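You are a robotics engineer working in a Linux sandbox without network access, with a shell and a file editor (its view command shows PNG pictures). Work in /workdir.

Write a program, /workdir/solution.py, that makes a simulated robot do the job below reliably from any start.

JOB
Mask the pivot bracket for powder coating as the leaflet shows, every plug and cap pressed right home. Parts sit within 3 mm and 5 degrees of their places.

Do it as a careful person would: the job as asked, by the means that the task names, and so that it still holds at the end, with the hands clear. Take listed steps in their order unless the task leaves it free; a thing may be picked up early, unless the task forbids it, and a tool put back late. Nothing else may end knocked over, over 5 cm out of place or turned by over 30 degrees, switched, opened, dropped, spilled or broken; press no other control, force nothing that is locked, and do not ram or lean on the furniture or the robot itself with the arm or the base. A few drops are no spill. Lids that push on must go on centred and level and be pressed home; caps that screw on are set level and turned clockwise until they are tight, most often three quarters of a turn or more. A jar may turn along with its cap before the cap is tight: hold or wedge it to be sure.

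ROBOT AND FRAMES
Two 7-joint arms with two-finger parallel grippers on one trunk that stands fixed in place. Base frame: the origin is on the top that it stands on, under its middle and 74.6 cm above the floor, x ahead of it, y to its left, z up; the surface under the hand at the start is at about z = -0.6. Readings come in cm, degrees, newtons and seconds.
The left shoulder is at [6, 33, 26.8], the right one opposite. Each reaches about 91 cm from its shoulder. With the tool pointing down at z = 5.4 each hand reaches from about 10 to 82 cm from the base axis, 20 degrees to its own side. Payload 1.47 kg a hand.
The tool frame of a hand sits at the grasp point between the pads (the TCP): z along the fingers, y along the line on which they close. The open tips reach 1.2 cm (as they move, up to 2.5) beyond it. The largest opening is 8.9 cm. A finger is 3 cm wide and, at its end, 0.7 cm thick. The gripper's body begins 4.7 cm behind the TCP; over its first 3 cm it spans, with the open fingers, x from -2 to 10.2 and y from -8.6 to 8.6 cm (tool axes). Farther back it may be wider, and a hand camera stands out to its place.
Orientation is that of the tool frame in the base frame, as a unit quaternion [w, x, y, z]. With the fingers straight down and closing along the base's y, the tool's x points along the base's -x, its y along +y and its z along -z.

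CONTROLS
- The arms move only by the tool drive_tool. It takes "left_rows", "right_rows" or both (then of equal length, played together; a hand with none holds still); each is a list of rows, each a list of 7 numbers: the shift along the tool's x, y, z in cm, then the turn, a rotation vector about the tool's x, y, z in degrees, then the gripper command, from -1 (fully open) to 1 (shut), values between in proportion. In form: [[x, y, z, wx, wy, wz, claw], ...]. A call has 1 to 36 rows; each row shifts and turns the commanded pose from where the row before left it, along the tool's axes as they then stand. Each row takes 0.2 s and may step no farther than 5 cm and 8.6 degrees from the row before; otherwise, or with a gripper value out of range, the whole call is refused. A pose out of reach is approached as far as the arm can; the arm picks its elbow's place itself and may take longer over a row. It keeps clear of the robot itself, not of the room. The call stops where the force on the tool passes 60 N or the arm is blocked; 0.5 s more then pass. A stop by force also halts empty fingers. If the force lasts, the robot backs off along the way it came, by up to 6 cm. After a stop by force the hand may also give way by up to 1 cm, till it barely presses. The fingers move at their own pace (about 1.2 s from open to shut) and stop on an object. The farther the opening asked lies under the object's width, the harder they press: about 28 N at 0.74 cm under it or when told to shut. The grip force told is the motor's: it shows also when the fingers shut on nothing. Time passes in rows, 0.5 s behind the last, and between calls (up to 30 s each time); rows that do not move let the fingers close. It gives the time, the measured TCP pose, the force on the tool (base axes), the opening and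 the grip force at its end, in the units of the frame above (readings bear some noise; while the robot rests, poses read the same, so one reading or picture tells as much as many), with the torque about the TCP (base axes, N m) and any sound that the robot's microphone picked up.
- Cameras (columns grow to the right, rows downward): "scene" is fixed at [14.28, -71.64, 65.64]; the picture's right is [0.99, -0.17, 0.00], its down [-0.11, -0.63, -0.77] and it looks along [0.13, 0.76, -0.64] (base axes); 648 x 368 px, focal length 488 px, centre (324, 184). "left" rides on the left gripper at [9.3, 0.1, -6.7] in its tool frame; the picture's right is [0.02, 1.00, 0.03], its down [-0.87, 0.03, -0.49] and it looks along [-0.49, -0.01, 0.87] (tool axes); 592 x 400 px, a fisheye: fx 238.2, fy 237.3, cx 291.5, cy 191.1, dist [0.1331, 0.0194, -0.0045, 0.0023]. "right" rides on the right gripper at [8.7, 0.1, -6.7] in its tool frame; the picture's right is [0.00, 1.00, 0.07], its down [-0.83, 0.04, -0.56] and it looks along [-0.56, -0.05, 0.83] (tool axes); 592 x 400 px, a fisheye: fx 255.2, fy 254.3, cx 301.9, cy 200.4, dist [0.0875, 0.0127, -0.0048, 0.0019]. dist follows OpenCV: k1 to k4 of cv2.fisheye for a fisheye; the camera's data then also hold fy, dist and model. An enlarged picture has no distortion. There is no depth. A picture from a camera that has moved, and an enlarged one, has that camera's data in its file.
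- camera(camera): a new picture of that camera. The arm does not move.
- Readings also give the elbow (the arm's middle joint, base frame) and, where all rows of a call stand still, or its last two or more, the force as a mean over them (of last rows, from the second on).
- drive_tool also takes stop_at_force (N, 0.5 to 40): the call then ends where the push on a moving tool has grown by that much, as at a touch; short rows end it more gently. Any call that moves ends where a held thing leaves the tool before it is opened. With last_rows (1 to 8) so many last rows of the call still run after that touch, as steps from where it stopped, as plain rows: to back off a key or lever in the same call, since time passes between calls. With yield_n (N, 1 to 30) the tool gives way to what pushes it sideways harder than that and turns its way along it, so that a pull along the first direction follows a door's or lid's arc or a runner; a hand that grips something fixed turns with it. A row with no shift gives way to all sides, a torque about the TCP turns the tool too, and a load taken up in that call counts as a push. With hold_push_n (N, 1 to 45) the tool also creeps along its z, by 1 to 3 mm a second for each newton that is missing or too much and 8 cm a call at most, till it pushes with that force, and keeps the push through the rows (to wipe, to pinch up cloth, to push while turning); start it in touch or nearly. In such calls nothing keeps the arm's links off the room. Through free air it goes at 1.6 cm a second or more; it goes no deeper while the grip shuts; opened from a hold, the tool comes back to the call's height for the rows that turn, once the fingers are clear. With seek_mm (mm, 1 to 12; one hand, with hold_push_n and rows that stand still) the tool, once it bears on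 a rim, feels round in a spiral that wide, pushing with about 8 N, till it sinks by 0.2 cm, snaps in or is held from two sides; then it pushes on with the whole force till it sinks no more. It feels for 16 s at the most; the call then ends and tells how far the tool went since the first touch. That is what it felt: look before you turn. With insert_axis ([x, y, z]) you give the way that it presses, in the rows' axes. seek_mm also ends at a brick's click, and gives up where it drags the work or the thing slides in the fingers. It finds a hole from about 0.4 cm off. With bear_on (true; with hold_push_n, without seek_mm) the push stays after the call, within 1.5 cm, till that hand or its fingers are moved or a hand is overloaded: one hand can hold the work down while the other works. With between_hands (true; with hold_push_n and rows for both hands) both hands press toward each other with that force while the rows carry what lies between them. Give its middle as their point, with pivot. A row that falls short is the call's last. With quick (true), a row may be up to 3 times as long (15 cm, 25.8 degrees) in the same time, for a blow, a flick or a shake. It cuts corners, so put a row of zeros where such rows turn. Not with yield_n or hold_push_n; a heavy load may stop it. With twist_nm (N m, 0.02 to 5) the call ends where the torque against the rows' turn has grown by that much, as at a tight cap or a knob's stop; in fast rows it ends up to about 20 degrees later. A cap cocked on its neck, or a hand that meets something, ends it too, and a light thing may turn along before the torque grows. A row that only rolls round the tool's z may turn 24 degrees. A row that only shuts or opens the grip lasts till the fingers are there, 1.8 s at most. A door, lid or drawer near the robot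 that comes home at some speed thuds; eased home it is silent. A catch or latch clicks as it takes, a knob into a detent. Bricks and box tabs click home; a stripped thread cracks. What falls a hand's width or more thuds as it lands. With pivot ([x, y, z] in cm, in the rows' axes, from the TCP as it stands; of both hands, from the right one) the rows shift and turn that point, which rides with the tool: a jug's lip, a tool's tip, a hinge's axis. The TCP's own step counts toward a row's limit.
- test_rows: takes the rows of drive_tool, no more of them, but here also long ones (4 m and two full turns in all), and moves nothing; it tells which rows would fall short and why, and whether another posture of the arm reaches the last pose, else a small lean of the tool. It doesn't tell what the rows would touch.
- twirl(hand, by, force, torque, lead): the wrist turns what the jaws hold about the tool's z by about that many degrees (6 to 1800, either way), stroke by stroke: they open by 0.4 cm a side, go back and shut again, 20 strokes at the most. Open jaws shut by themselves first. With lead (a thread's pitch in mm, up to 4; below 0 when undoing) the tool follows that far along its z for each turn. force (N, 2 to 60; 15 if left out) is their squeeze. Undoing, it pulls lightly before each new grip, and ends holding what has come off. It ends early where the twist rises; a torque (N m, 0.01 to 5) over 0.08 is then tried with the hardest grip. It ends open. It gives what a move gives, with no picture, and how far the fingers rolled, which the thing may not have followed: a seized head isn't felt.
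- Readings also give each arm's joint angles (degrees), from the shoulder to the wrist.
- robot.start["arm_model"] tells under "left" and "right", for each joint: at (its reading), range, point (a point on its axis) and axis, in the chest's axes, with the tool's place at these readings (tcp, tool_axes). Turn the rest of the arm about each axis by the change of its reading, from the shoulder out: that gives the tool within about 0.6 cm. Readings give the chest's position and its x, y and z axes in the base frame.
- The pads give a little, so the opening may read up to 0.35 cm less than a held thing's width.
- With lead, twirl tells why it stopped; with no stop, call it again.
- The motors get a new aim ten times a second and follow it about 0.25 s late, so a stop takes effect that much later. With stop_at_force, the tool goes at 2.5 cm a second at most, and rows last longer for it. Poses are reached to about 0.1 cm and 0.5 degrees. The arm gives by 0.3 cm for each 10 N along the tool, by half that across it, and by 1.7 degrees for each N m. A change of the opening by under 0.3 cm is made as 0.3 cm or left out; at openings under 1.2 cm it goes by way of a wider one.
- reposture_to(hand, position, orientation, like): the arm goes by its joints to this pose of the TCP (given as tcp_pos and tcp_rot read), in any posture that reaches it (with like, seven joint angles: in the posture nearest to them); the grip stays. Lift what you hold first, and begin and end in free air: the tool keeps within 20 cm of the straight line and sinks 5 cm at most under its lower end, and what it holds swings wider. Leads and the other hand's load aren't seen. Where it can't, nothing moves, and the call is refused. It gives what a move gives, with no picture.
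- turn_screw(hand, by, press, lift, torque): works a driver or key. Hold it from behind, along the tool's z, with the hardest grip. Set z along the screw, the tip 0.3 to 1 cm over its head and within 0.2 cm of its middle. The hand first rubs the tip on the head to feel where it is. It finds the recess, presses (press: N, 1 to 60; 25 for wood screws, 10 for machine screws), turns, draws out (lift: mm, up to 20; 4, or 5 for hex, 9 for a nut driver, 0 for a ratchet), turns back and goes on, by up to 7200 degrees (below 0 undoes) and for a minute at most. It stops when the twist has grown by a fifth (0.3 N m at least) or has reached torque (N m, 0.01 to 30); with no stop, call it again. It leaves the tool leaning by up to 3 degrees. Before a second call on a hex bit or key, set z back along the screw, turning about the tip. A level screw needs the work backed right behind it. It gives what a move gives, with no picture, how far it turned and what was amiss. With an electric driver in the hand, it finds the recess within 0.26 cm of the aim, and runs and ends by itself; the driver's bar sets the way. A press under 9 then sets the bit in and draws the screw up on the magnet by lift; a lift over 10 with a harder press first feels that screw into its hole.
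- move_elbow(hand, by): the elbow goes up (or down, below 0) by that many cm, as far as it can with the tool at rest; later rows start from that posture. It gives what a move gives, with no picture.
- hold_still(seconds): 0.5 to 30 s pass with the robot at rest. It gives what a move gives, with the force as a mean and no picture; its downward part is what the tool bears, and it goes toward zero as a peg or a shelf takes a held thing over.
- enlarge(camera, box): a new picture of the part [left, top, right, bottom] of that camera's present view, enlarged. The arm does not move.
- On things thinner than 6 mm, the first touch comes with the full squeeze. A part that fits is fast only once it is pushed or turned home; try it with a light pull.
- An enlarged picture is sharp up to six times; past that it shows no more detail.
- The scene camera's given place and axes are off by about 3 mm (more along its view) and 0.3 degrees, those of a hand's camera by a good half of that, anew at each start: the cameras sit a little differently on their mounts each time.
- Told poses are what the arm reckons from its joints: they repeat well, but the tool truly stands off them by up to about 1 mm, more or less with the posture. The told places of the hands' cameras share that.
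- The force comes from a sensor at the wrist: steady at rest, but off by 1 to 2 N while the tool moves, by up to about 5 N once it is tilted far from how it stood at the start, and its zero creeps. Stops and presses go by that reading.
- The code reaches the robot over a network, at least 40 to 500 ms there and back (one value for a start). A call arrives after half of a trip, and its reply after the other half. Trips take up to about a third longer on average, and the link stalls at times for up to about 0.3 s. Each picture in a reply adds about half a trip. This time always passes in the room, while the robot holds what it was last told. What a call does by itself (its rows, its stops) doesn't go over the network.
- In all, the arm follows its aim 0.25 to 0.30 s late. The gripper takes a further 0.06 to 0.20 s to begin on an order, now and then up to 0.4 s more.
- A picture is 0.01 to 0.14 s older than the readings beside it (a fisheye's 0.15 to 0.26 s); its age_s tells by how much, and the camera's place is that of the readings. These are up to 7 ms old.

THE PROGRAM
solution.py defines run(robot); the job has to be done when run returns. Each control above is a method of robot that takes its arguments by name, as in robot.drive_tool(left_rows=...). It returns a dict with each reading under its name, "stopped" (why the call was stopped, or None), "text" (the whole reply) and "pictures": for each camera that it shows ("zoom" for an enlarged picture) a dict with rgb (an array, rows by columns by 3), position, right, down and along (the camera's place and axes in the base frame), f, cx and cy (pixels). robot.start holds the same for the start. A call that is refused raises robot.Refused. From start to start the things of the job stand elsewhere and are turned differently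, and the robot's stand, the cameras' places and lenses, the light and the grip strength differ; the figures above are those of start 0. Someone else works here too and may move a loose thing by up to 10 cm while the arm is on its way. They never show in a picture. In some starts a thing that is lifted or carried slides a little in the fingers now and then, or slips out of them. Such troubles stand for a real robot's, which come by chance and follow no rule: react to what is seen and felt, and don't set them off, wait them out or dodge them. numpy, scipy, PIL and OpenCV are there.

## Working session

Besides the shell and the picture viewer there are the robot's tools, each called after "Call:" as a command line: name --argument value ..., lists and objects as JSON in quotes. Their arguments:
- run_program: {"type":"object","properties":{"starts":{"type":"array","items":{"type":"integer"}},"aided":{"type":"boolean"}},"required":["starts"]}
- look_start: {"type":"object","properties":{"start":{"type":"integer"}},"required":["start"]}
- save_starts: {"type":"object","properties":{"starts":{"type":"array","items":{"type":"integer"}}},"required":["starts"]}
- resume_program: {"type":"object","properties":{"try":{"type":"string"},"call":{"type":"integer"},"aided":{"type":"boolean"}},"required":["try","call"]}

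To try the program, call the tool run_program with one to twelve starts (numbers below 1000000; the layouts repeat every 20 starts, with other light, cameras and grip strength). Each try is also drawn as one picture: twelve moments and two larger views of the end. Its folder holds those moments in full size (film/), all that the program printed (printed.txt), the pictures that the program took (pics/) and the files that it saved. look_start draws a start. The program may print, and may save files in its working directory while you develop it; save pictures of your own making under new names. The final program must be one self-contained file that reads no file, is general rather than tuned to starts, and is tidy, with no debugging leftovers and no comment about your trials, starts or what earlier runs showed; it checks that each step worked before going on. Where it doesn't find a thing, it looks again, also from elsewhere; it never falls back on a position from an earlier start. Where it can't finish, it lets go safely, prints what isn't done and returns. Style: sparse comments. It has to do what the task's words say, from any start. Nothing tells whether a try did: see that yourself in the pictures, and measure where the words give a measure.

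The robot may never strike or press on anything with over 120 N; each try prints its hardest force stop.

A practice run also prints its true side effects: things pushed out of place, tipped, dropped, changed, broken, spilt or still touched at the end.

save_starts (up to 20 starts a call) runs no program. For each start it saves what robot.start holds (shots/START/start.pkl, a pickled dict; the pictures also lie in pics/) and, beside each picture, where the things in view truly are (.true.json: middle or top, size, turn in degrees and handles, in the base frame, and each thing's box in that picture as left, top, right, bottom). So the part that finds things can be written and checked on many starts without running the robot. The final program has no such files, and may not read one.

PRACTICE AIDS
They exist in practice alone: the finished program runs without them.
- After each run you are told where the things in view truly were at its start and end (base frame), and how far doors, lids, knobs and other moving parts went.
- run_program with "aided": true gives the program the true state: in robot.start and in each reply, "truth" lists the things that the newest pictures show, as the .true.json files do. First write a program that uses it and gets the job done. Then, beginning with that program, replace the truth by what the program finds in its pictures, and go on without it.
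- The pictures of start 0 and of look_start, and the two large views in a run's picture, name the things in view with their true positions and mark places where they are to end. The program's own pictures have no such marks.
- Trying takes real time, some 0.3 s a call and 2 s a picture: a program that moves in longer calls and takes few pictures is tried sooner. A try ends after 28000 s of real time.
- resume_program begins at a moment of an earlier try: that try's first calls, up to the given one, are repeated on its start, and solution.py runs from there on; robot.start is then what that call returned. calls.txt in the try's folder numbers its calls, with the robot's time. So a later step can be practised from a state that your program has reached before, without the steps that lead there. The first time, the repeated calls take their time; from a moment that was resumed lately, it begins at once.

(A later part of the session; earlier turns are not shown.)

```bash
cd /workdir && sed -n 1,520p solution.py
```

```text
"""Masks the pivot bracket: finds every plug and cap, sets it on its seat and presses it home.

Lengths are in cm, angles in degrees, forces in newtons. A hand's pose is its TCP, the heading of
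its camera side (yaw) and its lean (tilt; above zero with the camera side up).
"""
import contextlib
import copy

import cv2
import numpy as np
from numpy.linalg import norm
from scipy import ndimage
from scipy.spatial.transform import Rotation

X, Y, Z = np.eye(3)
TIP = 2.48
PAD = 1.6
WIDE_OPEN = 8.9
SIDEWAYS_GIVE = 0.035


def unit(v):
    v = np.asarray(v, float)
    return v / (norm(v, axis=-1, keepdims=True) + 1e-12)


def turn(vector):
    return Rotation.from_rotvec(np.radians(vector)).as_matrix()


def heading(v):
    return float(np.degrees(np.arctan2(v[1], v[0])))


def level(yaw):
    return np.array([np.cos(np.radians(yaw)), np.sin(np.radians(yaw)), 0.0])


def wrap(angle):
    return (angle + 180) % 360 - 180


def between(a, b):
    return float(np.degrees(np.arccos(np.clip(unit(a) @ unit(b), -1, 1))))


def tool_axes(yaw, tilt):
    return turn(Z * yaw) @ turn(-Y * tilt) @ np.diag([1.0, -1.0, -1.0])


def crosses_box(points, eye, low, high):
    """Whether the line of sight from each point to the eye passes through a box."""
    way = eye - points
    way = np.where(np.abs(way) < 1e-9, 1e-9, way)
    a, b = (np.array(low) - points) / way, (np.array(high) - points) / way
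    return np.maximum(np.minimum(a, b).max(-1), 0) < np.minimum(np.maximum(a, b).min(-1), 1)


class View:
    """A picture of a hand camera, with the hand's pose and opening when it was taken."""

    def __init__(self, picture, tcp, tool, opening, mount):
        self.rgb = picture.get('rgb')
        self.told_eye = np.array(picture['position'], float)
        self.told_axes = np.array([picture['right'], picture['down'], picture['along']], float).T
        self.focal = np.array([picture['f'], picture.get('fy', picture['f'])], float)
        self.centre = np.array([picture['cx'], picture['cy']], float)
        self.dist = picture['dist'] if picture.get('model') == 'fisheye' else None
        self.tcp, self.tool, self.opening = tcp, tool, opening
        self.correct(mount)

    def correct(self, mount):
        self.eye = self.told_eye + self.told_axes @ mount[:3]
        self.axes = self.told_axes @ turn(mount[3:])

    def squashed(self, share):
        """This view for a thing that the fingers squeeze to a share of its width."""
        view, y = copy.copy(self), self.tool[:, 1]
        view.eye = self.eye + y * ((self.eye - self.tcp) @ y) * (1 / share - 1)
        view.axes = (np.eye(3) - (1 - share) * np.outer(y, y)) @ self.axes
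        return view

    def project(self, points):
        q = (np.asarray(points, float) - self.eye) @ self.axes
        if self.dist is None:
            gain = 1 / np.maximum(q[..., 2], 1e-3)
        else:
            r = np.hypot(q[..., 0], q[..., 1]) + 1e-9
            t = np.arctan2(r, q[..., 2])
            gain = t * np.polyval([*self.dist[::-1], 1], t * t) / r
        return self.centre + self.focal * q[..., :2] * gain[..., None]

    def ray(self, pixel):
        return unit(self.axes @ np.append((np.asarray(pixel) - self.centre) / self.focal, 1))

    def at_height(self, pixel, z):
        ray = self.ray(pixel)
        return self.eye + ray * (z - self.eye[2]) / min(ray[2], -1e-3)

    def pixels_per_cm(self, point):
        return self.focal[0] / max((point - self.eye) @ self.axes[:, 2], 1.0)

    def spacing(self, a, b):
        """How far apart two points seem, in cm at the second one's distance."""
        return norm(self.project(a) - self.project(b)) / self.pixels_per_cm(b)

    def shows(self, points, margin=0.25):
        """Whether points lie inside the picture and aren't hidden by the hand itself."""
        points = np.asarray(points, float)
        uv = self.project(points)
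        seen = ((uv > 3) & (uv < np.array(self.rgb.shape[1::-1]) - 4)).all(-1)
        local, eye = (points - self.tcp) @ self.tool, (self.eye - self.tcp) @ self.tool
        gap, side = self.opening / 2 - margin, PAD + margin
        tip = TIP - 1.3 * (self.opening / WIDE_OPEN) ** 2 + margin
        for low, high in (([-side, gap, -5], [side, gap + 1.4 + 2 * margin, tip]),
                          ([-side, -gap - 1.4 - 2 * margin, -5], [side, -gap, tip]),
                          ([-side, gap, -9], [side, gap + 5, tip - 4]),
                          ([-side, -gap - 5, -9], [side, -gap, tip - 4]),
                          ([-3, -5.5, -30], [3.2, 5.5, -4.3])):
            seen &= ~crosses_box(local, eye, low, high)
        return seen


class Miss(Exception):
    """A step did not work."""


class Arm:
    def __init__(self, robot, side):
        self.robot, self.side = robot, side
        self.sign = 1 if side == 'left' else -1
        self.model = {k: np.array(v) for k, v in robot.start['arm_model'][side].items()}
        self.chest = np.array(robot.start['chest position'])
        self.shoulder = self.chest + self.model['point'][0]
        self.claw = -1.0
        self.mount = np.zeros(6)
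        self.snaps = 0
        self.grips_tried = []
        self.read(robot.start)
        self.resync()
        lens = robot.start['pictures'][side]
        lens = dict(lens, position=(lens['position'] - self.tcp) @ self.axes,
                    **{k: lens[k] @ self.axes for k in ('right', 'down', 'along')})
        self.lens = View(lens, np.zeros(3), np.eye(3), WIDE_OPEN, self.mount)

    def read(self, reply):
        w, x, y, z = reply[self.side + '_tcp_rot']
        self.axes = Rotation.from_quat([x, y, z, w]).as_matrix()
        self.tcp = np.array(reply[self.side + '_tcp_pos'], float)
        self.force = np.array(reply.get(self.side + '_mean force', reply[self.side + '_ft_force']), float)
        self.joints = np.array(reply[self.side + '_joint angles'], float)
        self.opening = reply[self.side + '_gripper_width']
        self.squeeze = reply[self.side + '_grasp_force']
        self.snaps += 'heard: snap' in reply['text']
        self.reply = reply

    @property
    def holding(self):
        return self.squeeze > 2 and self.opening > 0.5

    def bearing(self, point):
        return heading(point - self.shoulder)

    def unwound(self, point, yaw):
        """The same heading, counted so that the wrist needn't pass its end stop."""
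        return self.bearing(point) + wrap(yaw - self.bearing(point))

    def chain(self, joints):
        """Points on the joints' axes, those axes, and the tool's pose at these joint angles."""
        m = self.model
        steps = turn(m['axis'] * (joints - m['at'])[:, None])
        rot, shift, points, axes = np.eye(3), self.chest.copy(), [], []
        for step, point, axis in zip(steps, m['point'], m['axis']):
            points.append(rot @ point + shift)
            axes.append(rot @ axis)
            shift = shift + rot @ (point - step @ point)
            rot = rot @ step
        return np.array(points), np.array(axes), rot @ m['tcp'] + shift, rot @ m['tool_axes'].T

    def posture(self, tcp, yaw, tilt):
        """Joint angles with the elbow up for a pose, and how far they stay from their ends."""
        joints = np.array([-self.sign * self.bearing(tcp), 0, 0, 125, 0, 55,
                           self.sign * (yaw - self.bearing(tcp))], float)
        low, high = self.model['range'].T
        for k in range(30):
            points, axes, at, rot = self.chain(joints)
            goal = tool_axes(yaw, tilt * min(1, k / 15))
            error = np.r_[tcp - at, 20 * Rotation.from_matrix(goal @ rot.T).as_rotvec()]
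            jac = np.c_[np.cross(axes, at - points), 20 * axes].T
            inverse = jac.T @ np.linalg.inv(jac @ jac.T + np.eye(6))
            wish = np.clip(joints, low + 25, high - 25) - joints
            wish[2] -= 0.3 * joints[2]
            step = np.degrees(inverse @ error) + (np.eye(7) - inverse @ jac) @ wish * 0.5 * (k < 26)
            joints += step / max(1, np.abs(step).max() / 20)
        slack = np.minimum(joints - low, high - joints).min()
        return joints, slack if norm(error) < 0.3 else -90

    def strain(self, tcp, yaw, tilt):
        """The cost of a pose: infinite at the joints' ends, high near them or with the wrist bent backward."""
        joints, slack = self.posture(tcp, self.unwound(tcp, yaw), tilt)
        backward = abs(wrap(joints[4] + 180 * (joints[5] < 0)))
        return np.inf if slack < 4 else np.clip((backward - 95) / 20, 0, 3) + max(10 - slack, 0) / 5

    def drive(self, rows, **options):
        """Plays rows and tells why the call was stopped, if it was."""
        rows = [[float(v) for v in row] + [self.claw] for row in rows]
        self.read(self.robot.drive_tool(**{self.side + '_rows': rows}, **options))
        return self.reply['stopped']

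    def resync(self, yaw=None):
        """Takes the measured pose as the aim, its heading counted near a given one or as the wrist is wound."""
        if yaw is None:
            yaw = self.bearing(self.tcp) + self.sign * self.joints[6]
        self.aim, self.aim_axes = self.tcp.copy(), self.axes.copy()
        self.yaw = yaw + wrap(heading(np.cross(Z, self.axes[:, 1])) - yaw)
        self.tilt = float(np.degrees(np.arcsin(self.axes[2, 0])))

    def path(self, poses, step, angle):
        """Steps of x, y, z, yaw and tilt from the present aim through (tcp, yaw, tilt) poses."""
        steps = [np.r_[self.aim, self.yaw, self.tilt]]
        for pose in poses:
            start = steps[-1]
            change = np.hstack(pose) - start
            count = int(np.ceil(max(norm(change[:3]) / step, norm(change[3:]) / angle) - 1e-6))
            steps += [start + change * k / count for k in range(1, count + 1)]
        return steps[1:] or steps

    def rows(self, path):
        skew = np.degrees(Rotation.from_matrix(tool_axes(self.yaw, self.tilt).T @ self.aim_axes).as_rotvec())
        path = [np.r_[self.aim, self.yaw, self.tilt]] * (int(norm(skew)) + 1 - len(path)) + path
        aim, axes, rows = self.aim, self.aim_axes, []
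        for k, pose in enumerate(path, 1):
            new = tool_axes(*pose[3:]) @ turn(skew * (1 - k / len(path)))
            row = np.r_[(pose[:3] - aim) @ axes, np.degrees(Rotation.from_matrix(axes.T @ new).as_rotvec())]
            aim, axes = pose[:3], new
            rows.append(row)
        return rows

    def can(self, poses):
        rows = [row.tolist() + [self.claw] for row in self.rows(self.path(poses, 12, 20))]
        try:
            return self.robot.test_rows(**{self.side + '_rows': rows})['text'].startswith('every row')
        except self.robot.Refused:
            return False

    def follow(self, poses, step=4.5, **options):
        """Goes through poses; tells why it was stopped, if it was."""
        path = self.path(poses, step, 7.5)
        rows = self.rows(path)
        for k in range(0, len(rows), 36):
            stopped = self.drive(rows[k:k + 36], **options)
            if stopped:
                reached = min(path, key=lambda p: norm(p[:3] - self.tcp) + 40 * norm(tool_axes(*p[3:]) - self.axes))
                self.resync(reached[3])
                return stopped
        self.aim, self.yaw, self.tilt = poses[-1]
        self.aim_axes = tool_axes(self.yaw, self.tilt)
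        return None

    def move(self, poses, step=4.5):
        """A move that ends in free air."""
        for _ in range(3):
            stopped = self.follow(poses, step)
            miss = norm(self.tcp - self.aim)
            skew = np.degrees(Rotation.from_matrix(self.axes.T @ self.aim_axes).magnitude())
            if not stopped and miss < 0.2 and skew < 0.8:
                return
            self.resync(self.yaw)
            if stopped or miss > 2.5 or skew > 8:
                break
            poses = poses[-1:]
        if stopped or miss > 0.5 or skew > 2:
            raise Miss(stopped or 'a pose is out of reach')

    def shift(self, by, step=4.5):
        self.move([(self.aim + by, self.yaw, self.tilt)], step)

    def route(self, tcp, yaw, tilt, over):
        """Poses that rise to a height, cross over and come down on a pose."""
        tcp, yaw = np.asarray(tcp, float), self.unwound(tcp, yaw)
        start, end = np.append(self.aim[:2], max(self.aim[2], over)), np.append(tcp[:2], max(tcp[2], over))
        poses = [(start, self.yaw, self.tilt)]
        middle = (start + end) / 2 - self.shoulder * [1, 1, 0]
        reach = min(28, *(norm((p - self.shoulder)[:2]) for p in (start, end)))
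        if norm(middle[:2]) < reach:
            middle[:2] = unit(middle[:2]) * reach
            poses.append((middle + self.shoulder * [1, 1, 0], (self.yaw + yaw) / 2, (self.tilt + tilt) / 2))
        return poses + [(end, yaw, tilt), (tcp, yaw, tilt)]

    def feel(self, goal):
        """Goes slowly to a point; tells whether it met something on the way."""
        for _ in range(3):
            if self.follow([(self.aim + goal - self.tcp, self.yaw, self.tilt)], 0.3, stop_at_force=4):
                return True
            miss = norm(goal - self.tcp)
            if miss > 0.5:
                self.resync(self.yaw)
                raise Miss('a pose is out of reach')
            if miss < 0.06:
                break
        return False

    def push(self, goal, way, force, bias):
        """Pushes straight along a line, up to its goal, a force or a snap; tells how far short it ended.

        The arm bends aside under load, so each step aims off by as much as it is found to bend.
        """
        flat, snaps = np.eye(3) - np.outer(way, way), self.snaps
        for _ in range(30):
            load, left = self.force - bias, (goal - self.tcp) @ way
            if -load @ way > force or left < 0.04:
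                break
            step = min(0.35 if -load @ way < 42 else 0.2, left + 0.1)
            lead = (self.aim - self.tcp) @ way
            bend = flat @ (self.tcp - self.aim - SIDEWAYS_GIVE * load) * (1 + step * (lead > 0.25) / max(lead, 0.8))
            stopped = self.follow([(goal + way * (lead + step - left) - bend, self.yaw, self.tilt)], 0.25)
            if stopped or self.snaps > snaps:
                break
        return (goal - self.tcp) @ way

    def relax(self):
        self.follow([(self.tcp, self.yaw, self.tilt)], 0.8)

    def set_opening(self, width):
        self.claw = float(np.clip(1 - 2 * width / WIDE_OPEN, -1, 1))

    def grip(self, width):
        self.set_opening(width)
        self.drive(np.zeros((2, 6)))

    def snapshot(self):
        picture = self.robot.camera(camera=self.side)['pictures'][self.side]
        return View(picture, self.tcp, self.axes, self.opening, self.mount)

    def zoom(self, point, radius):
        """An enlarged picture of what lies within a radius of a point."""
        local = (point - self.tcp) @ self.axes
        size = np.array(self.lens.rgb.shape[1::-1])
        half = max(self.lens.focal[0] * np.arctan(radius / norm(local - self.lens.eye)), 30)
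        middle = np.clip(self.lens.project(local), 20, size - 20)
        box = np.r_[np.maximum(middle - half, 0), np.minimum(middle + half, size)]
        picture = self.robot.enlarge(camera=self.side, box=[int(v) for v in box])['pictures']['zoom']
        return View(picture, self.tcp, self.axes, self.opening, self.mount)

    def viewpoint(self, point, yaw, tilt, distance):
        """The pose that shows a point clear of the fingers; at a tilt of 25 from straight above."""
        sight = turn(-25 * Y) @ Z
        return point - tool_axes(yaw, tilt) @ (self.lens.eye + distance * sight), yaw, tilt

    def unwind(self, tcp, yaw, tilt):
        """Goes by the joints to a pose with the elbow up, where they have drifted far from that."""
        start, change = self.joints, self.posture(tcp, yaw, tilt)[0] - self.joints
        for share in np.linspace(0, 1, int(np.abs(change).max() / 35) + 1)[1:]:
            joints = start + share * change
            joints[3] -= 12 * np.sin(np.pi * share)
            _, _, at, axes = self.chain(joints)
            x, y, z, w = Rotation.from_matrix(axes).as_quat().tolist()
            with contextlib.suppress(self.robot.Refused):
                self.read(self.robot.reposture_to(hand=self.side, position=at.tolist(),
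                                                  orientation=[w, x, y, z], like=joints.tolist()))
        self.resync()


class Frame:
    """The place of something that stands level."""

    def __init__(self, origin, yaw):
        self.origin, self.yaw, self.axes = np.array(origin, float), yaw, turn(Z * yaw)

    def world(self, points):
        return self.origin + np.asarray(points, float) @ self.axes.T

    def local(self, points):
        return (np.asarray(points, float) - self.origin) @ self.axes


def sample(image, pixels):
    """The image's values at pixel places of any shape."""
    places = np.moveaxis(pixels[..., ::-1], -1, 0)
    if image.ndim == 2:
        return ndimage.map_coordinates(image, places, order=1, mode='nearest')
    return np.stack([sample(image[..., k], pixels) for k in range(image.shape[2])], -1)


def grey(view):
    return cv2.GaussianBlur(view.rgb.astype(np.float32).mean(2), (0, 0), 1.0) + 15


def hues(rgb):
    """The logarithms of red over green and of green over blue."""
    return -np.diff(np.log(rgb), axis=-1)


def line(a, b, count):
    """Points along a line and its direction at each."""
    a, b = np.array(a, float), np.array(b, float)
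    return a + (b - a) * (np.arange(count)[:, None] + 0.5) / count, np.tile(unit(b - a), (count, 1))


def circle(centre, radius, count, u=X, v=Y):
    t = np.arange(count)[:, None] * 2 * np.pi / count
    return centre + radius * (np.cos(t) * u + np.sin(t) * v), np.cos(t) * v - np.sin(t) * u


def outline(corners, spacing):
    return [line(a, b, int(norm(np.subtract(a, b)) / spacing) + 1) for a, b in zip(corners, corners[1:])]


def joined(curves):
    return np.vstack([c[0] for c in curves]), np.vstack([c[1] for c in curves])


def match_outline(views, images, curves, ranges, steps, full, depth=0):
    """The frame at which curves are best seen, bright on their left and dark on their right.

    ranges and steps are those of x, y, z and yaw; bright sides reach down from the curves by depth.
    Gives the frame and its score, which is 1 where the contrast is full all along.
    """
    points, along = joined(curves)
    left = unit(np.cross(Z, along))
    masked = [np.where(hand_mask(v), image, np.nan) for v, image in zip(views, images)]

    def darkest(view, image, spots):
        last = np.array(image.shape[::-1]) - 1
        cells = [np.clip(np.rint(view.project(spots - d * Z)).astype(int), 0, last) for d in {0, depth}]
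        return np.min([image[c[..., 1], c[..., 0]] for c in cells], 0)

    def scores(poses, reach):
        c, s = np.cos(np.radians(poses[:, 3:])), np.sin(np.radians(poses[:, 3:]))
        inner, outer = [np.stack([c * p[:, 0] - s * p[:, 1], s * p[:, 0] + c * p[:, 1], 0 * c + p[:, 2]], -1)
                        + poses[:, None, :3] for p in (points + reach * left, points - reach * left)]
        drop = np.clip([(darkest(v, m, inner) - darkest(v, m, outer)) / full for v, m in zip(views, masked)], -1, 1)
        nearness = np.array([(40 / norm(poses[:, None, :3] - v.eye, axis=-1)) ** 6 for v in views]) * np.isfinite(drop)
        return (np.nansum(drop * nearness, 0) / (nearness.sum(0) + 1e-9)).mean(1)

    def grid(axes):
        return np.stack(np.meshgrid(*axes), -1).reshape(-1, 4)

    coarse, steps = steps[0], np.array(steps, float)
    poses = grid([np.arange(a, b + 1e-6, s) for (a, b), s in zip(ranges, steps)])
    free = np.array([b > a for a, b in ranges])
    for keep in (40, 16, 6, 3, 1):
        chunks = np.array_split(poses, len(poses) // 2000 + 1)
        score = np.concatenate([scores(chunk, max(0.8 * steps[0], 0.25)) for chunk in chunks])
        best = poses[np.argsort(-score)[:keep]]
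        steps /= 2
        poses = np.unique((best[:, None] + grid([[-1, 0, 1]] * 4) * steps * free).reshape(-1, 4).round(4), axis=0)
    return Frame(best[0, :3], best[0, 3]), scores(best, 0.5 * coarse)[0]


def hand_mask(view):
    """Which pixels show the room rather than the hand or the lens's rim."""
    t, a = np.meshgrid(np.linspace(0, 1.08, 150), np.linspace(0, 2 * np.pi, 720))
    points = view.eye + 40 * np.stack([np.sin(t) * np.cos(a), np.sin(t) * np.sin(a), np.cos(t)], -1) @ view.axes.T
    u, v = np.rint(view.project(points[view.shows(points)])).astype(int).T
    mask = np.zeros(view.rgb.shape[:2], np.uint8)
    mask[v, u] = 1
    size = int(view.focal[0] / 100) * 2 + 1
    mask = cv2.morphologyEx(mask, cv2.MORPH_CLOSE, np.ones((size, size), np.uint8))
    mask[[0, -1]] = mask[:, [0, -1]] = 0
    return mask > 0


# The bracket's frame: on the plate under the middle boss, x toward the wall.
PLATE_OVER_TABLE = 2.4
BRACKET_HOLES = [(-4.6, 10, 0), (-5, 0, 0), (-4.6, -10, 0), (5.2, 4.5, 6), (5.2, -4.5, 6)]
BRACKET_STUDS = [(0, 5, 0), (0, -5, 0), (-4.8, 5, 0), (-4.8, -5, 0)]
BRACKET_PINS = [(5.2, 10.5, 6), (5.2, -10.5, 6)]
BRACKET_PORTS = [(1.6, 9.6, 3.8), (1.6, -9.6, 3.8)]
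BRACKET_BORE = (0, 0, 1.8)


def bracket_outline(spacing, round_holes):
    return (outline([(-1.5, 13, 0), (-6.8, 13, 0), (-6.8, -13, 0), (-1.5, -13, 0)], spacing)
            + outline([(3.2, -13, 6), (7.2, -13, 6), (7.2, 13, 6), (3.2, 13, 6)], spacing)
            + outline([(4.7, -1.4, 6), (4.7, 1.4, 6), (5.7, 1.4, 6), (5.7, -1.4, 6), (4.7, -1.4, 6)], spacing / 2)
            + [circle(hole, 0.5, round_holes, Y, X) for hole in BRACKET_HOLES])


def bracket_edges(eye):
    """The bracket's edges that are seen from an eye in its frame."""
    curves = bracket_outline(0.5, 20) + [line((3.2, -13, z), (3.2, 13, z), 50) for z in (0, 6)]
    curves += [circle(BRACKET_BORE, 1.2, 30)] + [circle(port, 0.8, 24, Y, Z) for port in BRACKET_PORTS]
    cylinders = (BRACKET_STUDS, Z, 0.4, 2.2), (BRACKET_PINS, Z, 0.7, 2.8), (BRACKET_PORTS, X, 1.4, 1.5)
    for feet, axis, radius, length in cylinders:
        for foot in feet:
            side = unit(np.cross(axis, foot - eye))
            for flank in (foot + radius * side, foot - radius * side):
                curves.append(line(flank + 0.2 * axis, flank + (length - 0.4) * axis, 6))
            if axis is Z:
                curves.append(circle(foot + length * Z, radius - 0.1, 16))
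                curves.append([near_half[:9] for near_half in circle(foot, radius, 16, side, np.cross(Z, side))])
    points, along = joined(curves)
    hidden = (crosses_box(points, eye, (3.25, -12.95, 0), (7.15, 12.95, 5.95))
              | crosses_box(points, eye, (-1.7, -1.7, 0), (1.7, 1.7, 1.75)))
    for port in BRACKET_PORTS:
        hidden |= (points[:, 2] < 1) & crosses_box(points - port, eye - port, (0, -1.3, -1.3), (1.6, 1.3, 1.3))
    return points[~hidden], along[~hidden]


def image_normals(view, points, along):
    pixels = view.project(points)
    return pixels, unit(view.project(points + 0.01 * along) - pixels)[:, ::-1] * [1, -1]


def profiles(image, pixels, normals, reach):
    """The image's slope across each edge point, every half pixel, and those offsets."""
    offsets = np.arange(-np.ceil(reach) - 1, np.ceil(reach) + 1.1, 0.5)
    places = pixels[:, None] + offsets[:, None] * normals[:, None]
    aside = normals[:, None, ::-1] * [1, -1]
    values = sum(sample(image, places + k * aside) for k in (-1.5, 0, 1.5)) / 3
    return 2 * np.gradient(values, axis=1), offsets


def strongest(slopes, offsets):
    """The offset and strength of the best peak in each profile, near ones preferred."""
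    middle = slopes[:, 1:-1]
    peaks = middle * (middle >= slopes[:, :-2]) * (middle > slopes[:, 2:])
    k = (peaks * np.exp(-(offsets[1:-1] / offsets[-1]) ** 2)).argmax(1)
    rows = np.arange(len(k))
```

Call:
run_program --starts '[50,51,52,53,54,55,56,57,58,59]' --aided false

```text
start 50: the program ran to its end; ended at 1015 s after 942 calls; force stops 1, the hardest at 60 N; side effects: none; picture: runs/024_start50/film.png
truly, at the start (base frame, cm): medium masking plug middle [40.7, 23.4, 2.0], turned -47.0 degrees; medium masking plug middle [39.3, 18.0, 2.0], turned 39.0 degrees; large masking plug middle [51.8, 22.1, 1.4], turned -40.0 degrees; small masking plug middle [36.7, 30.1, 2.0], turned -84.0 degrees; small masking plug middle [35.4, 24.7, 2.0], turned 139.0 degrees; small masking plug middle [34.0, 19.4, 2.0], turned 104.0 degrees; small masking plug middle [31.4, 31.5, 2.0], turned -40.0 degrees; small masking plug middle [30.0, 26.1, 2.0], turned 67.0 degrees; thin masking cap middle [39.3, -35.8, 2.9], turned 12.0 degrees; thin masking cap middle [41.4, -39.2, 2.2], turned 76.0 degrees; thin masking cap middle [36.3, -33.0, 2.9], turned 155.0 degrees; thin masking cap middle [19.3, -32.8, 0.4], turned -169.0 degrees; wide masking cap middle [42.4, -26.9, 3.2], turned 48.0 degrees; wide masking cap middle [34.1, -28.6, 3.2], turned 64.0 degrees; plug board middle [35.4, 24.7, 0.6], turned -105.0 degrees; leaflet middle [62.3, -12.9, 12.9], turned -96.0 degrees
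truly, at the end (base frame, cm): medium masking plug middle [39.5, 5.6, 5.9], turned -99.0 degrees; medium masking plug middle [36.2, -13.3, 5.9], turned -100.0 degrees; large masking plug middle [36.7, -3.7, 4.4], turned -127.0 degrees; small masking plug middle [31.8, -2.8, 2.6], turned -160.0 degrees; small masking plug middle [30.5, -12.8, 2.6], turned 79.0 degrees; small masking plug middle [33.9, 6.9, 2.6], turned 29.0 degrees; small masking plug middle [42.6, -0.1, 8.6], turned -70.0 degrees; small masking plug middle [41.1, -9.0, 8.6], turned 52.0 degrees; thin masking cap middle [37.6, 1.2, 3.5], turned 125.0 degrees; thin masking cap middle [32.9, 2.1, 3.5], turned 104.0 degrees; thin masking cap middle [35.9, -8.6, 3.5], turned -68.0 degrees; thin masking cap middle [31.2, -7.8, 3.5], turned -112.0 degrees; wide masking cap middle [40.1, -14.9, 9.8], turned 91.0 degrees; wide masking cap middle [43.6, 5.8, 9.8], turned 115.0 degrees; peg board middle [37.9, -33.5, 1.1], turned -99.0 degrees; plug board middle [35.3, 24.7, 0.6], turned -105.0 degrees

start 51: the program ran to its end; ended at 990 s after 1010 calls; force stops 0; side effects: none; picture: runs/024_start51/film.png
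truly, at the start (base frame, cm): medium masking plug middle [33.5, 37.9, 2.3], turned 27.0 degrees; medium masking plug middle [18.4, 20.8, 1.1], turned 154.0 degrees; large masking plug middle [31.1, 42.9, 2.3], turned -94.0 degrees; small masking plug middle [26.2, 40.6, 2.3], turned 75.0 degrees; small masking plug middle [28.5, 35.6, 2.3], turned -1.0 degrees; small masking plug middle [30.8, 30.6, 2.3], turned 47.0 degrees; small masking plug middle [21.2, 38.2, 2.3], turned 155.0 degrees; small masking plug middle [23.5, 33.3, 2.3], turned -102.0 degrees; thin masking cap middle [26.9, -26.8, 3.2], turned 174.0 degrees; thin masking cap middle [30.6, -30.5, 3.2], turned 64.0 degrees; thin masking cap middle [22.6, -28.5, 3.2], turned -153.0 degrees; thin masking cap middle [20.5, -31.4, 3.2], turned 49.0 degrees; wide masking cap middle [24.6, -18.7, 3.5], turned 177.0 degrees; wide masking cap middle [18.3, -23.2, 3.5], turned -164.0 degrees; leaflet middle [56.3, 4.6, 13.3], turned -86.0 degrees; plug board middle [28.5, 35.6, 0.9], turned -65.0 degrees
truly, at the end (base frame, cm): medium masking plug middle [30.1, -7.3, 6.2], turned -90.0 degrees; medium masking plug middle [29.9, 11.9, 6.2], turned 90.0 degrees; large masking plug middle [28.9, 2.3, 4.7], turned 131.0 degrees; small masking plug middle [24.2, 12.3, 2.9], turned -61.0 degrees; small masking plug middle [24.4, -7.7, 2.9], turned -16.0 degrees; small masking plug middle [23.9, 2.3, 2.9], turned 16.0 degrees; small masking plug middle [34.1, -2.1, 8.9], turned 155.0 degrees; small masking plug middle [34.0, 6.9, 8.9], turned -102.0 degrees; thin masking cap middle [28.9, -2.7, 3.8], turned -156.0 degrees; thin masking cap middle [28.8, 7.3, 3.8], turned 79.0 degrees; thin masking cap middle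 [24.0, 7.3, 3.9], turned 176.0 degrees; thin masking cap middle [24.1, -2.7, 3.8], turned 35.0 degrees; wide masking cap middle [34.0, 12.8, 10.1], turned 163.0 degrees; wide masking cap middle [34.2, -8.1, 10.1], turned 121.0 degrees; plug board middle [28.5, 35.6, 0.9], turned -65.0 degrees; peg board middle [23.2, -27.0, 1.4], turned -67.0 degrees

start 52: the program ran to its end; ended at 934 s after 893 calls; force stops 0; side effects: none; picture: runs/024_start52/film.png
truly, at the start (base frame, cm): medium masking plug middle [26.3, 17.1, 1.4], turned -166.0 degrees; medium masking plug middle [26.5, 11.6, 1.4], turned 134.0 degrees; large masking plug middle [26.2, 22.6, 1.4], turned 89.0 degrees; small masking plug middle [20.7, 22.4, 1.4], turned -138.0 degrees; small masking plug middle [20.8, 16.9, 1.4], turned 144.0 degrees; small masking plug middle [37.2, 14.4, -0.1], turned 79.0 degrees; small masking plug middle [18.5, 32.6, -0.1], turned -12.0 degrees; small masking plug middle [15.3, 16.8, 1.4], turned 53.0 degrees; thin masking cap middle [41.5, -35.5, 2.3], turned 42.0 degrees; thin masking cap middle [43.2, -40.9, 2.3], turned -148.0 degrees; thin masking cap middle [34.7, -37.6, 2.3], turned 58.0 degrees; thin masking cap middle [38.3, -41.5, 2.3], turned -44.0 degrees; wide masking cap middle [38.6, -28.6, 2.6], turned 114.0 degrees; wide masking cap middle [31.7, -33.8, 2.6], turned 74.0 degrees; leaflet middle [62.6, -10.5, 12.4], turned -76.0 degrees; plug board middle [20.8, 16.9, 0.0], turned -88.0 degrees
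truly, at the end (base frame, cm): medium masking plug middle [41.1, -14.4, 5.3], turned 99.0 degrees; medium masking plug middle [38.1, 4.6, 5.3], turned 99.0 degrees; large masking plug middle [38.5, -5.1, 3.8], turned 29.0 degrees; small masking plug middle [32.4, 4.1, 2.0], turned -49.0 degrees; small masking plug middle [33.6, -5.8, 2.0], turned 175.0 degrees; small masking plug middle [43.0, 0.2, 8.0], turned -130.0 degrees; small masking plug middle [44.3, -8.7, 8.0], turned -149.0 degrees; small masking plug middle [35.5, -15.6, 2.1], turned 173.0 degrees; thin masking cap middle [37.7, -0.1, 2.9], turned -153.0 degrees; thin masking cap middle [39.3, -10.0, 2.9], turned 35.0 degrees; thin masking cap middle [34.6, -10.8, 2.9], turned 134.0 degrees; thin masking cap middle [33.0, -0.9, 2.9], turned 29.0 degrees; wide masking cap middle [42.0, 6.1, 9.2], turned 173.0 degrees; wide masking cap middle [45.3, -14.6, 9.2], turned 134.0 degrees; peg board middle [37.6, -36.8, 0.5], turned -73.0 degrees; plug board middle [20.8, 16.9, 0.0], turned -88.0 degrees

start 53: the program ran to its end; ended at 1112 s after 911 calls; force stops 0; side effects: none; picture: runs/024_start53/film.png
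truly, at the start (base frame, cm): medium masking plug middle [28.4, 21.5, 1.3], turned 123.0 degrees; medium masking plug middle [33.1, 18.6, 1.3], turned 61.0 degrees; large masking plug middle [23.7, 24.3, 1.3], turned 70.0 degrees; small masking plug middle [20.8, 19.7, 1.3], turned 17.0 degrees; small masking plug middle [25.5, 16.8, 1.3], turned 9.0 degrees; small masking plug middle [30.2, 13.9, 1.3], turned 106.0 degrees; small masking plug middle [18.2, 28.3, -0.1], turned 114.0 degrees; small masking plug middle [22.6, 12.1, 1.3], turned -42.0 degrees; thin masking cap middle [40.1, -35.8, 1.5], turned -97.0 degrees; thin masking cap middle [46.6, -37.6, 2.2], turned -125.0 degrees; thin masking cap middle [35.3, -39.9, 2.2], turned 127.0 degrees; thin masking cap middle [38.5, -43.2, 2.2], turned -66.0 degrees; wide masking cap middle [37.5, -32.9, 2.5], turned 51.0 degrees; wide masking cap middle [34.0, -35.5, 2.5], turned 37.0 degrees; plug board middle [25.5, 16.8, 0.0], turned -32.0 degrees; leaflet middle [57.4, -5.2, 12.3], turned -68.0 degrees
truly, at the end (base frame, cm): medium masking plug middle [41.4, -16.5, 5.3], turned 125.0 degrees; medium masking plug middle [30.4, -0.8, 5.3], turned -50.0 degrees; large masking plug middle [35.0, -9.3, 3.7], turned 70.0 degrees; small masking plug middle [36.7, -2.6, 8.0], turned 92.0 degrees; small masking plug middle [37.0, -20.1, 2.0], turned 40.0 degrees; small masking plug middle [30.9, -12.1, 1.9], turned 121.0 degrees; small masking plug middle [41.8, -9.9, 8.0], turned -155.0 degrees; small masking plug middle [25.5, -3.7, 1.9], turned -42.0 degrees; thin masking cap middle [34.0, -16.1, 2.8], turned 160.0 degrees; thin masking cap middle [32.1, -5.2, 2.8], turned 26.0 degrees; thin masking cap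 middle [28.2, -7.9, 2.8], turned -114.0 degrees; thin masking cap middle [37.9, -13.3, 2.8], turned -6.0 degrees; wide masking cap middle [33.2, 2.3, 9.1], turned 137.0 degrees; wide masking cap middle [45.3, -14.9, 9.1], turned 142.0 degrees; offcuts tub middle [30.6, 47.2, 3.9], turned -46.0 degrees; peg board middle [39.9, -37.5, 0.5], turned -48.0 degrees

start 54: the program ran to its end; ended at 1034 s after 898 calls; force stops 0; side effects: none; picture: runs/024_start54/film.png
truly, at the start (base frame, cm): medium masking plug middle [28.1, 21.8, 2.2], turned -136.0 degrees; medium masking plug middle [40.5, 13.7, 1.0], turned 150.0 degrees; large masking plug middle [48.3, 34.4, 1.6], turned -172.0 degrees; small masking plug middle [22.4, 27.0, 2.2], turned 179.0 degrees; small masking plug middle [22.6, 21.5, 2.2], turned -12.0 degrees; small masking plug middle [22.9, 16.1, 2.2], turned 178.0 degrees; small masking plug middle [16.9, 26.8, 2.2], turned 129.0 degrees; small masking plug middle [17.1, 21.3, 2.2], turned 61.0 degrees; thin masking cap middle [34.4, -35.3, 2.4], turned -38.0 degrees; thin masking cap middle [40.4, -41.4, 3.1], turned 117.0 degrees; thin masking cap middle [30.9, -40.3, 3.1], turned 158.0 degrees; thin masking cap middle [31.5, -43.1, 3.1], turned 29.0 degrees; wide masking cap middle [34.9, -29.8, 3.4], turned 45.0 degrees; wide masking cap middle [28.5, -33.9, 3.4], turned 127.0 degrees; leaflet middle [60.6, -12.3, 13.2], turned -103.0 degrees; plug board middle [22.6, 21.5, 0.8], turned -88.0 degrees
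truly, at the end (base frame, cm): medium masking plug middle [38.6, 1.8, 6.1], turned 96.0 degrees; medium masking plug middle [40.6, -17.3, 6.1], turned 95.0 degrees; large masking plug middle [38.5, -7.9, 4.6], turned 98.0 degrees; small masking plug middle [32.8, 1.6, 2.8], turned -107.0 degrees; small masking plug middle [35.0, -18.3, 2.8], turned 32.0 degrees; small masking plug middle [33.5, -8.4, 2.9], turned -167.0 degrees; small masking plug middle [44.1, -11.8, 8.8], turned 174.0 degrees; small masking plug middle [43.2, -2.9, 8.8], turned 151.0 degrees; thin masking cap middle [34.2, -13.4, 3.7], turned 156.0 degrees; thin masking cap middle [39.0, -12.9, 3.7], turned -78.0 degrees; thin masking cap middle [33.2, -3.4, 3.7], turned -156.0 degrees; thin masking cap middle [38.0, -2.9, 3.7], turned 134.0 degrees; wide masking cap middle [44.8, -17.8, 10.0], turned 103.0 degrees; wide masking cap middle [42.5, 3.1, 10.0], turned 127.0 degrees; peg board middle [33.6, -37.5, 1.3], turned -64.0 degrees; plug board middle [22.6, 21.5, 0.8], turned -88.0 degrees

start 55: the program ran to its end; ended at 1474 s after 1490 calls; force stops 4, the hardest at 83 N; side effects: none; picture: runs/024_start55/film.png
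truly, at the start (base frame, cm): medium masking plug middle [33.9, 15.7, 1.6], turned 108.0 degrees; medium masking plug middle [37.0, 11.1, 1.6], turned 82.0 degrees; large masking plug middle [44.0, 25.6, 1.0], turned 27.0 degrees; small masking plug middle [26.3, 17.2, 1.6], turned -105.0 degrees; small masking plug middle [29.4, 12.6, 1.6], turned -29.0 degrees; small masking plug middle [32.5, 8.0, 1.6], turned 167.0 degrees; small masking plug middle [20.8, 29.5, 0.1], turned 147.0 degrees; small masking plug middle [24.8, 9.5, 1.6], turned 174.0 degrees; thin masking cap middle [39.0, -36.5, 2.5], turned 50.0 degrees; thin masking cap middle [44.2, -44.0, 2.5], turned -175.0 degrees; thin masking cap middle [34.5, -42.3, 2.5], turned 171.0 degrees; thin masking cap middle [39.6, -46.4, 2.5], turned 4.0 degrees; wide masking cap middle [39.6, -33.3, 2.8], turned 59.0 degrees; wide masking cap middle [33.5, -34.9, 2.8], turned -77.0 degrees; plug board middle [29.4, 12.6, 0.2], turned -56.0 degrees; peg board middle [38.5, -39.4, 0.7], turned -57.0 degrees
truly, at the end (base frame, cm): medium masking plug middle [41.0, -20.3, 3.5], turned 144.0 degrees; medium masking plug middle [36.9, -1.6, 5.5], turned 110.0 degrees; large masking plug middle [38.4, -11.1, 4.0], turned -63.0 degrees; small masking plug middle [31.4, -2.6, 2.2], turned -134.0 degrees; small masking plug middle [36.5, -21.9, 2.2], turned -42.0 degrees; small masking plug middle [33.6, -12.4, 2.2], turned 163.0 degrees; small masking plug middle [44.6, -14.1, 8.2], turned -125.0 degrees; small masking plug middle [42.3, -5.4, 8.2], turned 174.0 degrees; thin masking cap middle [37.1, -6.3, 3.1], turned 145.0 degrees; thin masking cap middle [39.7, -15.9, 3.1], turned -68.0 degrees; thin masking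 cap middle [35.0, -17.2, 3.1], turned -65.0 degrees; thin masking cap middle [32.5, -7.5, 3.1], turned -120.0 degrees; wide masking cap middle [40.7, 0.4, 9.4], turned 135.0 degrees; wide masking cap middle [46.1, -19.9, 9.4], turned 6.0 degrees; peg board middle [38.5, -39.4, 0.7], turned -57.0 degrees; offcuts tub middle [53.1, 49.1, 4.3], turned -73.0 degrees
Not done: a side port has no medium plug pressed home.

start 56: the program ran to its end; ended at 1295 s after 1135 calls; force stops 0; side effects: none; picture: runs/024_start56/film.png
truly, at the start (base frame, cm): medium masking plug middle [50.6, 34.6, 2.0], turned 107.0 degrees; medium masking plug middle [51.8, 29.2, 2.0], turned 92.0 degrees; large masking plug middle [49.4, 39.9, 2.0], turned -33.0 degrees; small masking plug middle [44.1, 38.7, 2.0], turned -59.0 degrees; small masking plug middle [45.3, 33.3, 2.0], turned 67.0 degrees; small masking plug middle [46.5, 28.0, 2.0], turned -141.0 degrees; small masking plug middle [38.7, 37.5, 2.0], turned -51.0 degrees; small masking plug middle [39.9, 32.1, 2.0], turned -95.0 degrees; thin masking cap middle [26.6, -17.1, 2.9], turned 30.0 degrees; thin masking cap middle [42.7, -29.0, 0.4], turned -18.0 degrees; thin masking cap middle [19.3, -20.5, 2.9], turned 103.0 degrees; thin masking cap middle [19.6, -25.1, 2.2], turned 136.0 degrees; wide masking cap middle [26.7, -13.5, 2.5], turned -121.0 degrees; wide masking cap middle [19.1, -11.4, 3.2], turned -50.0 degrees; leaflet middle [58.8, -3.8, 13.0], turned -92.0 degrees; plug board middle [45.3, 33.3, 0.6], turned -77.0 degrees
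truly, at the end (base frame, cm): medium masking plug middle [37.5, -4.2, 5.9], turned 90.0 degrees; medium masking plug middle [37.4, 15.0, 5.9], turned 90.0 degrees; large masking plug middle [36.3, 5.4, 4.4], turned -153.0 degrees; small masking plug middle [31.6, 15.4, 2.6], turned -148.0 degrees; small masking plug middle [31.7, -4.6, 2.6], turned 8.0 degrees; small masking plug middle [31.3, 5.4, 2.6], turned 159.0 degrees; small masking plug middle [41.5, 1.0, 8.6], turned -126.0 degrees; small masking plug middle [41.4, 10.0, 8.6], turned -155.0 degrees; thin masking cap middle [36.3, 0.4, 3.5], turned -104.0 degrees; thin masking cap middle [31.5, 10.4, 3.5], turned 114.0 degrees; thin masking cap middle [36.3, 10.4, 3.5], turned 117.0 degrees; thin masking cap middle [31.5, 0.4, 3.5], turned 147.0 degrees; wide masking cap middle [41.6, -5.0, 9.8], turned -153.0 degrees; wide masking cap middle [41.4, 16.0, 9.8], turned -50.0 degrees; plug board middle [45.2, 33.3, 0.6], turned -77.0 degrees; peg board middle [22.7, -18.3, 1.1], turned -83.0 degrees

start 57: the program ran to its end; ended at 1142 s after 930 calls; force stops 0; side effects: none; picture: runs/024_start57/film.png
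truly, at the start (base frame, cm): medium masking plug middle [26.6, 15.6, 1.4], turned -135.0 degrees; medium masking plug middle [52.6, 9.6, 0.2], turned -129.0 degrees; large masking plug middle [53.7, 26.7, 0.8], turned 64.0 degrees; small masking plug middle [21.1, 21.1, 1.4], turned 140.0 degrees; small masking plug middle [21.1, 15.6, 1.4], turned -125.0 degrees; small masking plug middle [41.9, 11.7, 0.0], turned 83.0 degrees; small masking plug middle [26.2, 32.4, 0.0], turned 69.0 degrees; small masking plug middle [15.6, 15.7, 1.4], turned 163.0 degrees; thin masking cap middle [32.6, -38.5, 2.3], turned 98.0 degrees; thin masking cap middle [34.9, -44.2, 2.3], turned 133.0 degrees; thin masking cap middle [27.9, -37.0, 2.3], turned -113.0 degrees; thin masking cap middle [28.0, -43.6, 2.3], turned 138.0 degrees; wide masking cap middle [33.0, -34.1, 2.6], turned 82.0 degrees; wide masking cap middle [29.0, -32.1, 2.6], turned 127.0 degrees; leaflet middle [61.3, -15.8, 12.4], turned -73.0 degrees; peg board middle [31.4, -38.3, 0.6], turned -80.0 degrees
truly, at the end (base frame, cm): medium masking plug middle [36.0, 3.4, 5.3], turned 95.0 degrees; medium masking plug middle [37.6, -15.7, 5.4], turned -85.0 degrees; large masking plug middle [35.7, -6.3, 3.8], turned -21.0 degrees; small masking plug middle [30.2, 3.3, 2.1], turned -146.0 degrees; small masking plug middle [30.7, -6.7, 2.1], turned -110.0 degrees; small masking plug middle [40.4, -1.3, 8.0], turned -121.0 degrees; small masking plug middle [41.2, -10.3, 8.0], turned -139.0 degrees; small masking plug middle [32.0, -16.6, 2.0], turned 117.0 degrees; thin masking cap middle [36.1, -11.3, 2.9], turned -127.0 degrees; thin masking cap middle [35.2, -1.3, 2.9], turned -122.0 degrees; thin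 masking cap middle [31.3, -11.7, 2.9], turned -98.0 degrees; thin masking cap middle [30.5, -1.7, 2.9], turned -81.0 degrees; wide masking cap middle [39.9, 4.6, 9.2], turned 138.0 degrees; wide masking cap middle [41.8, -16.3, 9.2], turned 130.0 degrees; peg board middle [31.4, -38.3, 0.6], turned -80.0 degrees; offcuts tub middle [56.9, 48.2, 4.1], turned -69.0 degrees

start 58: the program ran to its end; ended at 876 s after 904 calls; force stops 0; side effects: none; picture: runs/024_start58/film.png
truly, at the start (base frame, cm): medium masking plug middle [32.3, 21.2, 1.9], turned 116.0 degrees; medium masking plug middle [32.4, 15.7, 1.9], turned 146.0 degrees; large masking plug middle [32.2, 26.7, 1.9], turned -166.0 degrees; small masking plug middle [26.7, 26.7, 1.9], turned -144.0 degrees; small masking plug middle [26.8, 21.2, 1.9], turned 43.0 degrees; small masking plug middle [26.9, 15.7, 1.9], turned 63.0 degrees; small masking plug middle [19.9, 41.3, 0.5], turned 58.0 degrees; small masking plug middle [21.3, 21.1, 1.9], turned -141.0 degrees; thin masking cap middle [33.5, -36.9, 2.8], turned 131.0 degrees; thin masking cap middle [34.9, -41.2, 2.8], turned -13.0 degrees; thin masking cap middle [29.9, -36.3, 2.8], turned 2.0 degrees; thin masking cap middle [29.2, -40.5, 2.8], turned 88.0 degrees; wide masking cap middle [37.3, -31.4, 3.1], turned 145.0 degrees; wide masking cap middle [33.5, -28.1, 3.1], turned 113.0 degrees; leaflet middle [59.4, 9.5, 12.9], turned -92.0 degrees; plug board middle [26.8, 21.2, 0.5], turned -89.0 degrees
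truly, at the end (base frame, cm): medium masking plug middle [32.6, -13.1, 5.8], turned 92.0 degrees; medium masking plug middle [32.0, 6.1, 5.8], turned 92.0 degrees; large masking plug middle [31.2, -3.6, 4.3], turned 147.0 degrees; small masking plug middle [26.3, 6.3, 2.5], turned 111.0 degrees; small masking plug middle [26.9, -13.7, 2.5], turned 42.0 degrees; small masking plug middle [26.2, -3.7, 2.5], turned 33.0 degrees; small masking plug middle [36.5, -7.9, 8.5], turned 174.0 degrees; small masking plug middle [36.2, 1.1, 8.5], turned -111.0 degrees; thin masking cap middle [31.4, -8.6, 3.4], turned -81.0 degrees; thin masking cap middle [31.0, 1.4, 3.4], turned 145.0 degrees; thin masking cap middle [26.2, 1.3, 3.5], turned 49.0 degrees; thin masking cap middle [26.5, -8.7, 3.4], turned 92.0 degrees; wide masking cap middle [36.0, 7.1, 9.7], turned -155.0 degrees; wide masking cap middle [36.7, -13.9, 9.7], turned 172.0 degrees; peg board middle [32.7, -35.6, 1.0], turned -109.0 degrees; plug board middle [26.8, 21.2, 0.5], turned -89.0 degrees

start 59: the program ran to its end; ended at 955 s after 875 calls; force stops 0; side effects: none; picture: runs/024_start59/film.png
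truly, at the start (base frame, cm): medium masking plug middle [41.0, 24.0, 1.7], turned 67.0 degrees; medium masking plug middle [40.1, 18.6, 1.7], turned -170.0 degrees; large masking plug middle [41.9, 29.4, 1.7], turned -161.0 degrees; small masking plug middle [36.5, 30.3, 1.7], turned 58.0 degrees; small masking plug middle [35.6, 24.9, 1.7], turned -167.0 degrees; small masking plug middle [34.7, 19.4, 1.7], turned 8.0 degrees; small masking plug middle [31.0, 31.2, 1.7], turned 133.0 degrees; small masking plug middle [30.1, 25.7, 1.7], turned 36.0 degrees; thin masking cap middle [30.1, -35.0, 2.6], turned 53.0 degrees; thin masking cap middle [42.6, -39.5, 0.1], turned 89.0 degrees; thin masking cap middle [23.2, -35.0, 2.6], turned -66.0 degrees; thin masking cap middle [23.0, -41.0, 2.6], turned 97.0 degrees; wide masking cap middle [29.5, -29.9, 2.9], turned -133.0 degrees; wide masking cap middle [22.7, -30.8, 2.9], turned -79.0 degrees; plug board middle [35.6, 24.9, 0.3], turned -99.0 degrees; leaflet middle [63.8, -3.5, 12.7], turned -98.0 degrees
truly, at the end (base frame, cm): medium masking plug middle [39.4, 2.5, 5.6], turned 88.0 degrees; medium masking plug middle [38.5, -16.7, 5.6], turned 87.0 degrees; large masking plug middle [37.8, -7.0, 4.1], turned 94.0 degrees; small masking plug middle [32.8, -6.8, 2.3], turned -2.0 degrees; small masking plug middle [33.7, 3.2, 2.3], turned 133.0 degrees; small masking plug middle [32.8, -16.8, 2.3], turned -52.0 degrees; small masking plug middle [43.2, -2.7, 8.3], turned 102.0 degrees; small masking plug middle [42.8, -11.7, 8.3], turned 21.0 degrees; thin masking cap middle [38.1, -2.0, 3.2], turned 158.0 degrees; thin masking cap middle [32.8, -11.8, 3.2], turned 120.0 degrees; thin masking cap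 middle [37.6, -12.0, 3.2], turned 70.0 degrees; thin masking cap middle [33.3, -1.8, 3.2], turned -159.0 degrees; wide masking cap middle [43.5, 3.2, 9.5], turned -133.0 degrees; wide masking cap middle [42.6, -17.7, 9.5], turned -124.0 degrees; peg board middle [25.0, -36.6, 0.8], turned -97.0 degrees; plug board middle [35.6, 24.9, 0.3], turned -99.0 degrees
```

```bash
cd /workdir && cp solution.py /tmp/solution_024.py && cp -r src /tmp/src_024; ls runs/024_start55 | head; ls runs/024_start55/pics | wc -l; sed -n 1,5p runs/024_start55/calls.txt; grep -n -i "stop\|thud\|left the\|heard" runs/024_start55/calls.txt | head -60
```

```text
calls.txt
film
film.png
pics
printed.txt
solution.py
466
1 0.1 s test_rows
2 2.8 s drive_tool
3 3.6 s drive_tool
4 3.8 s test_rows
5 6.8 s drive_tool
```

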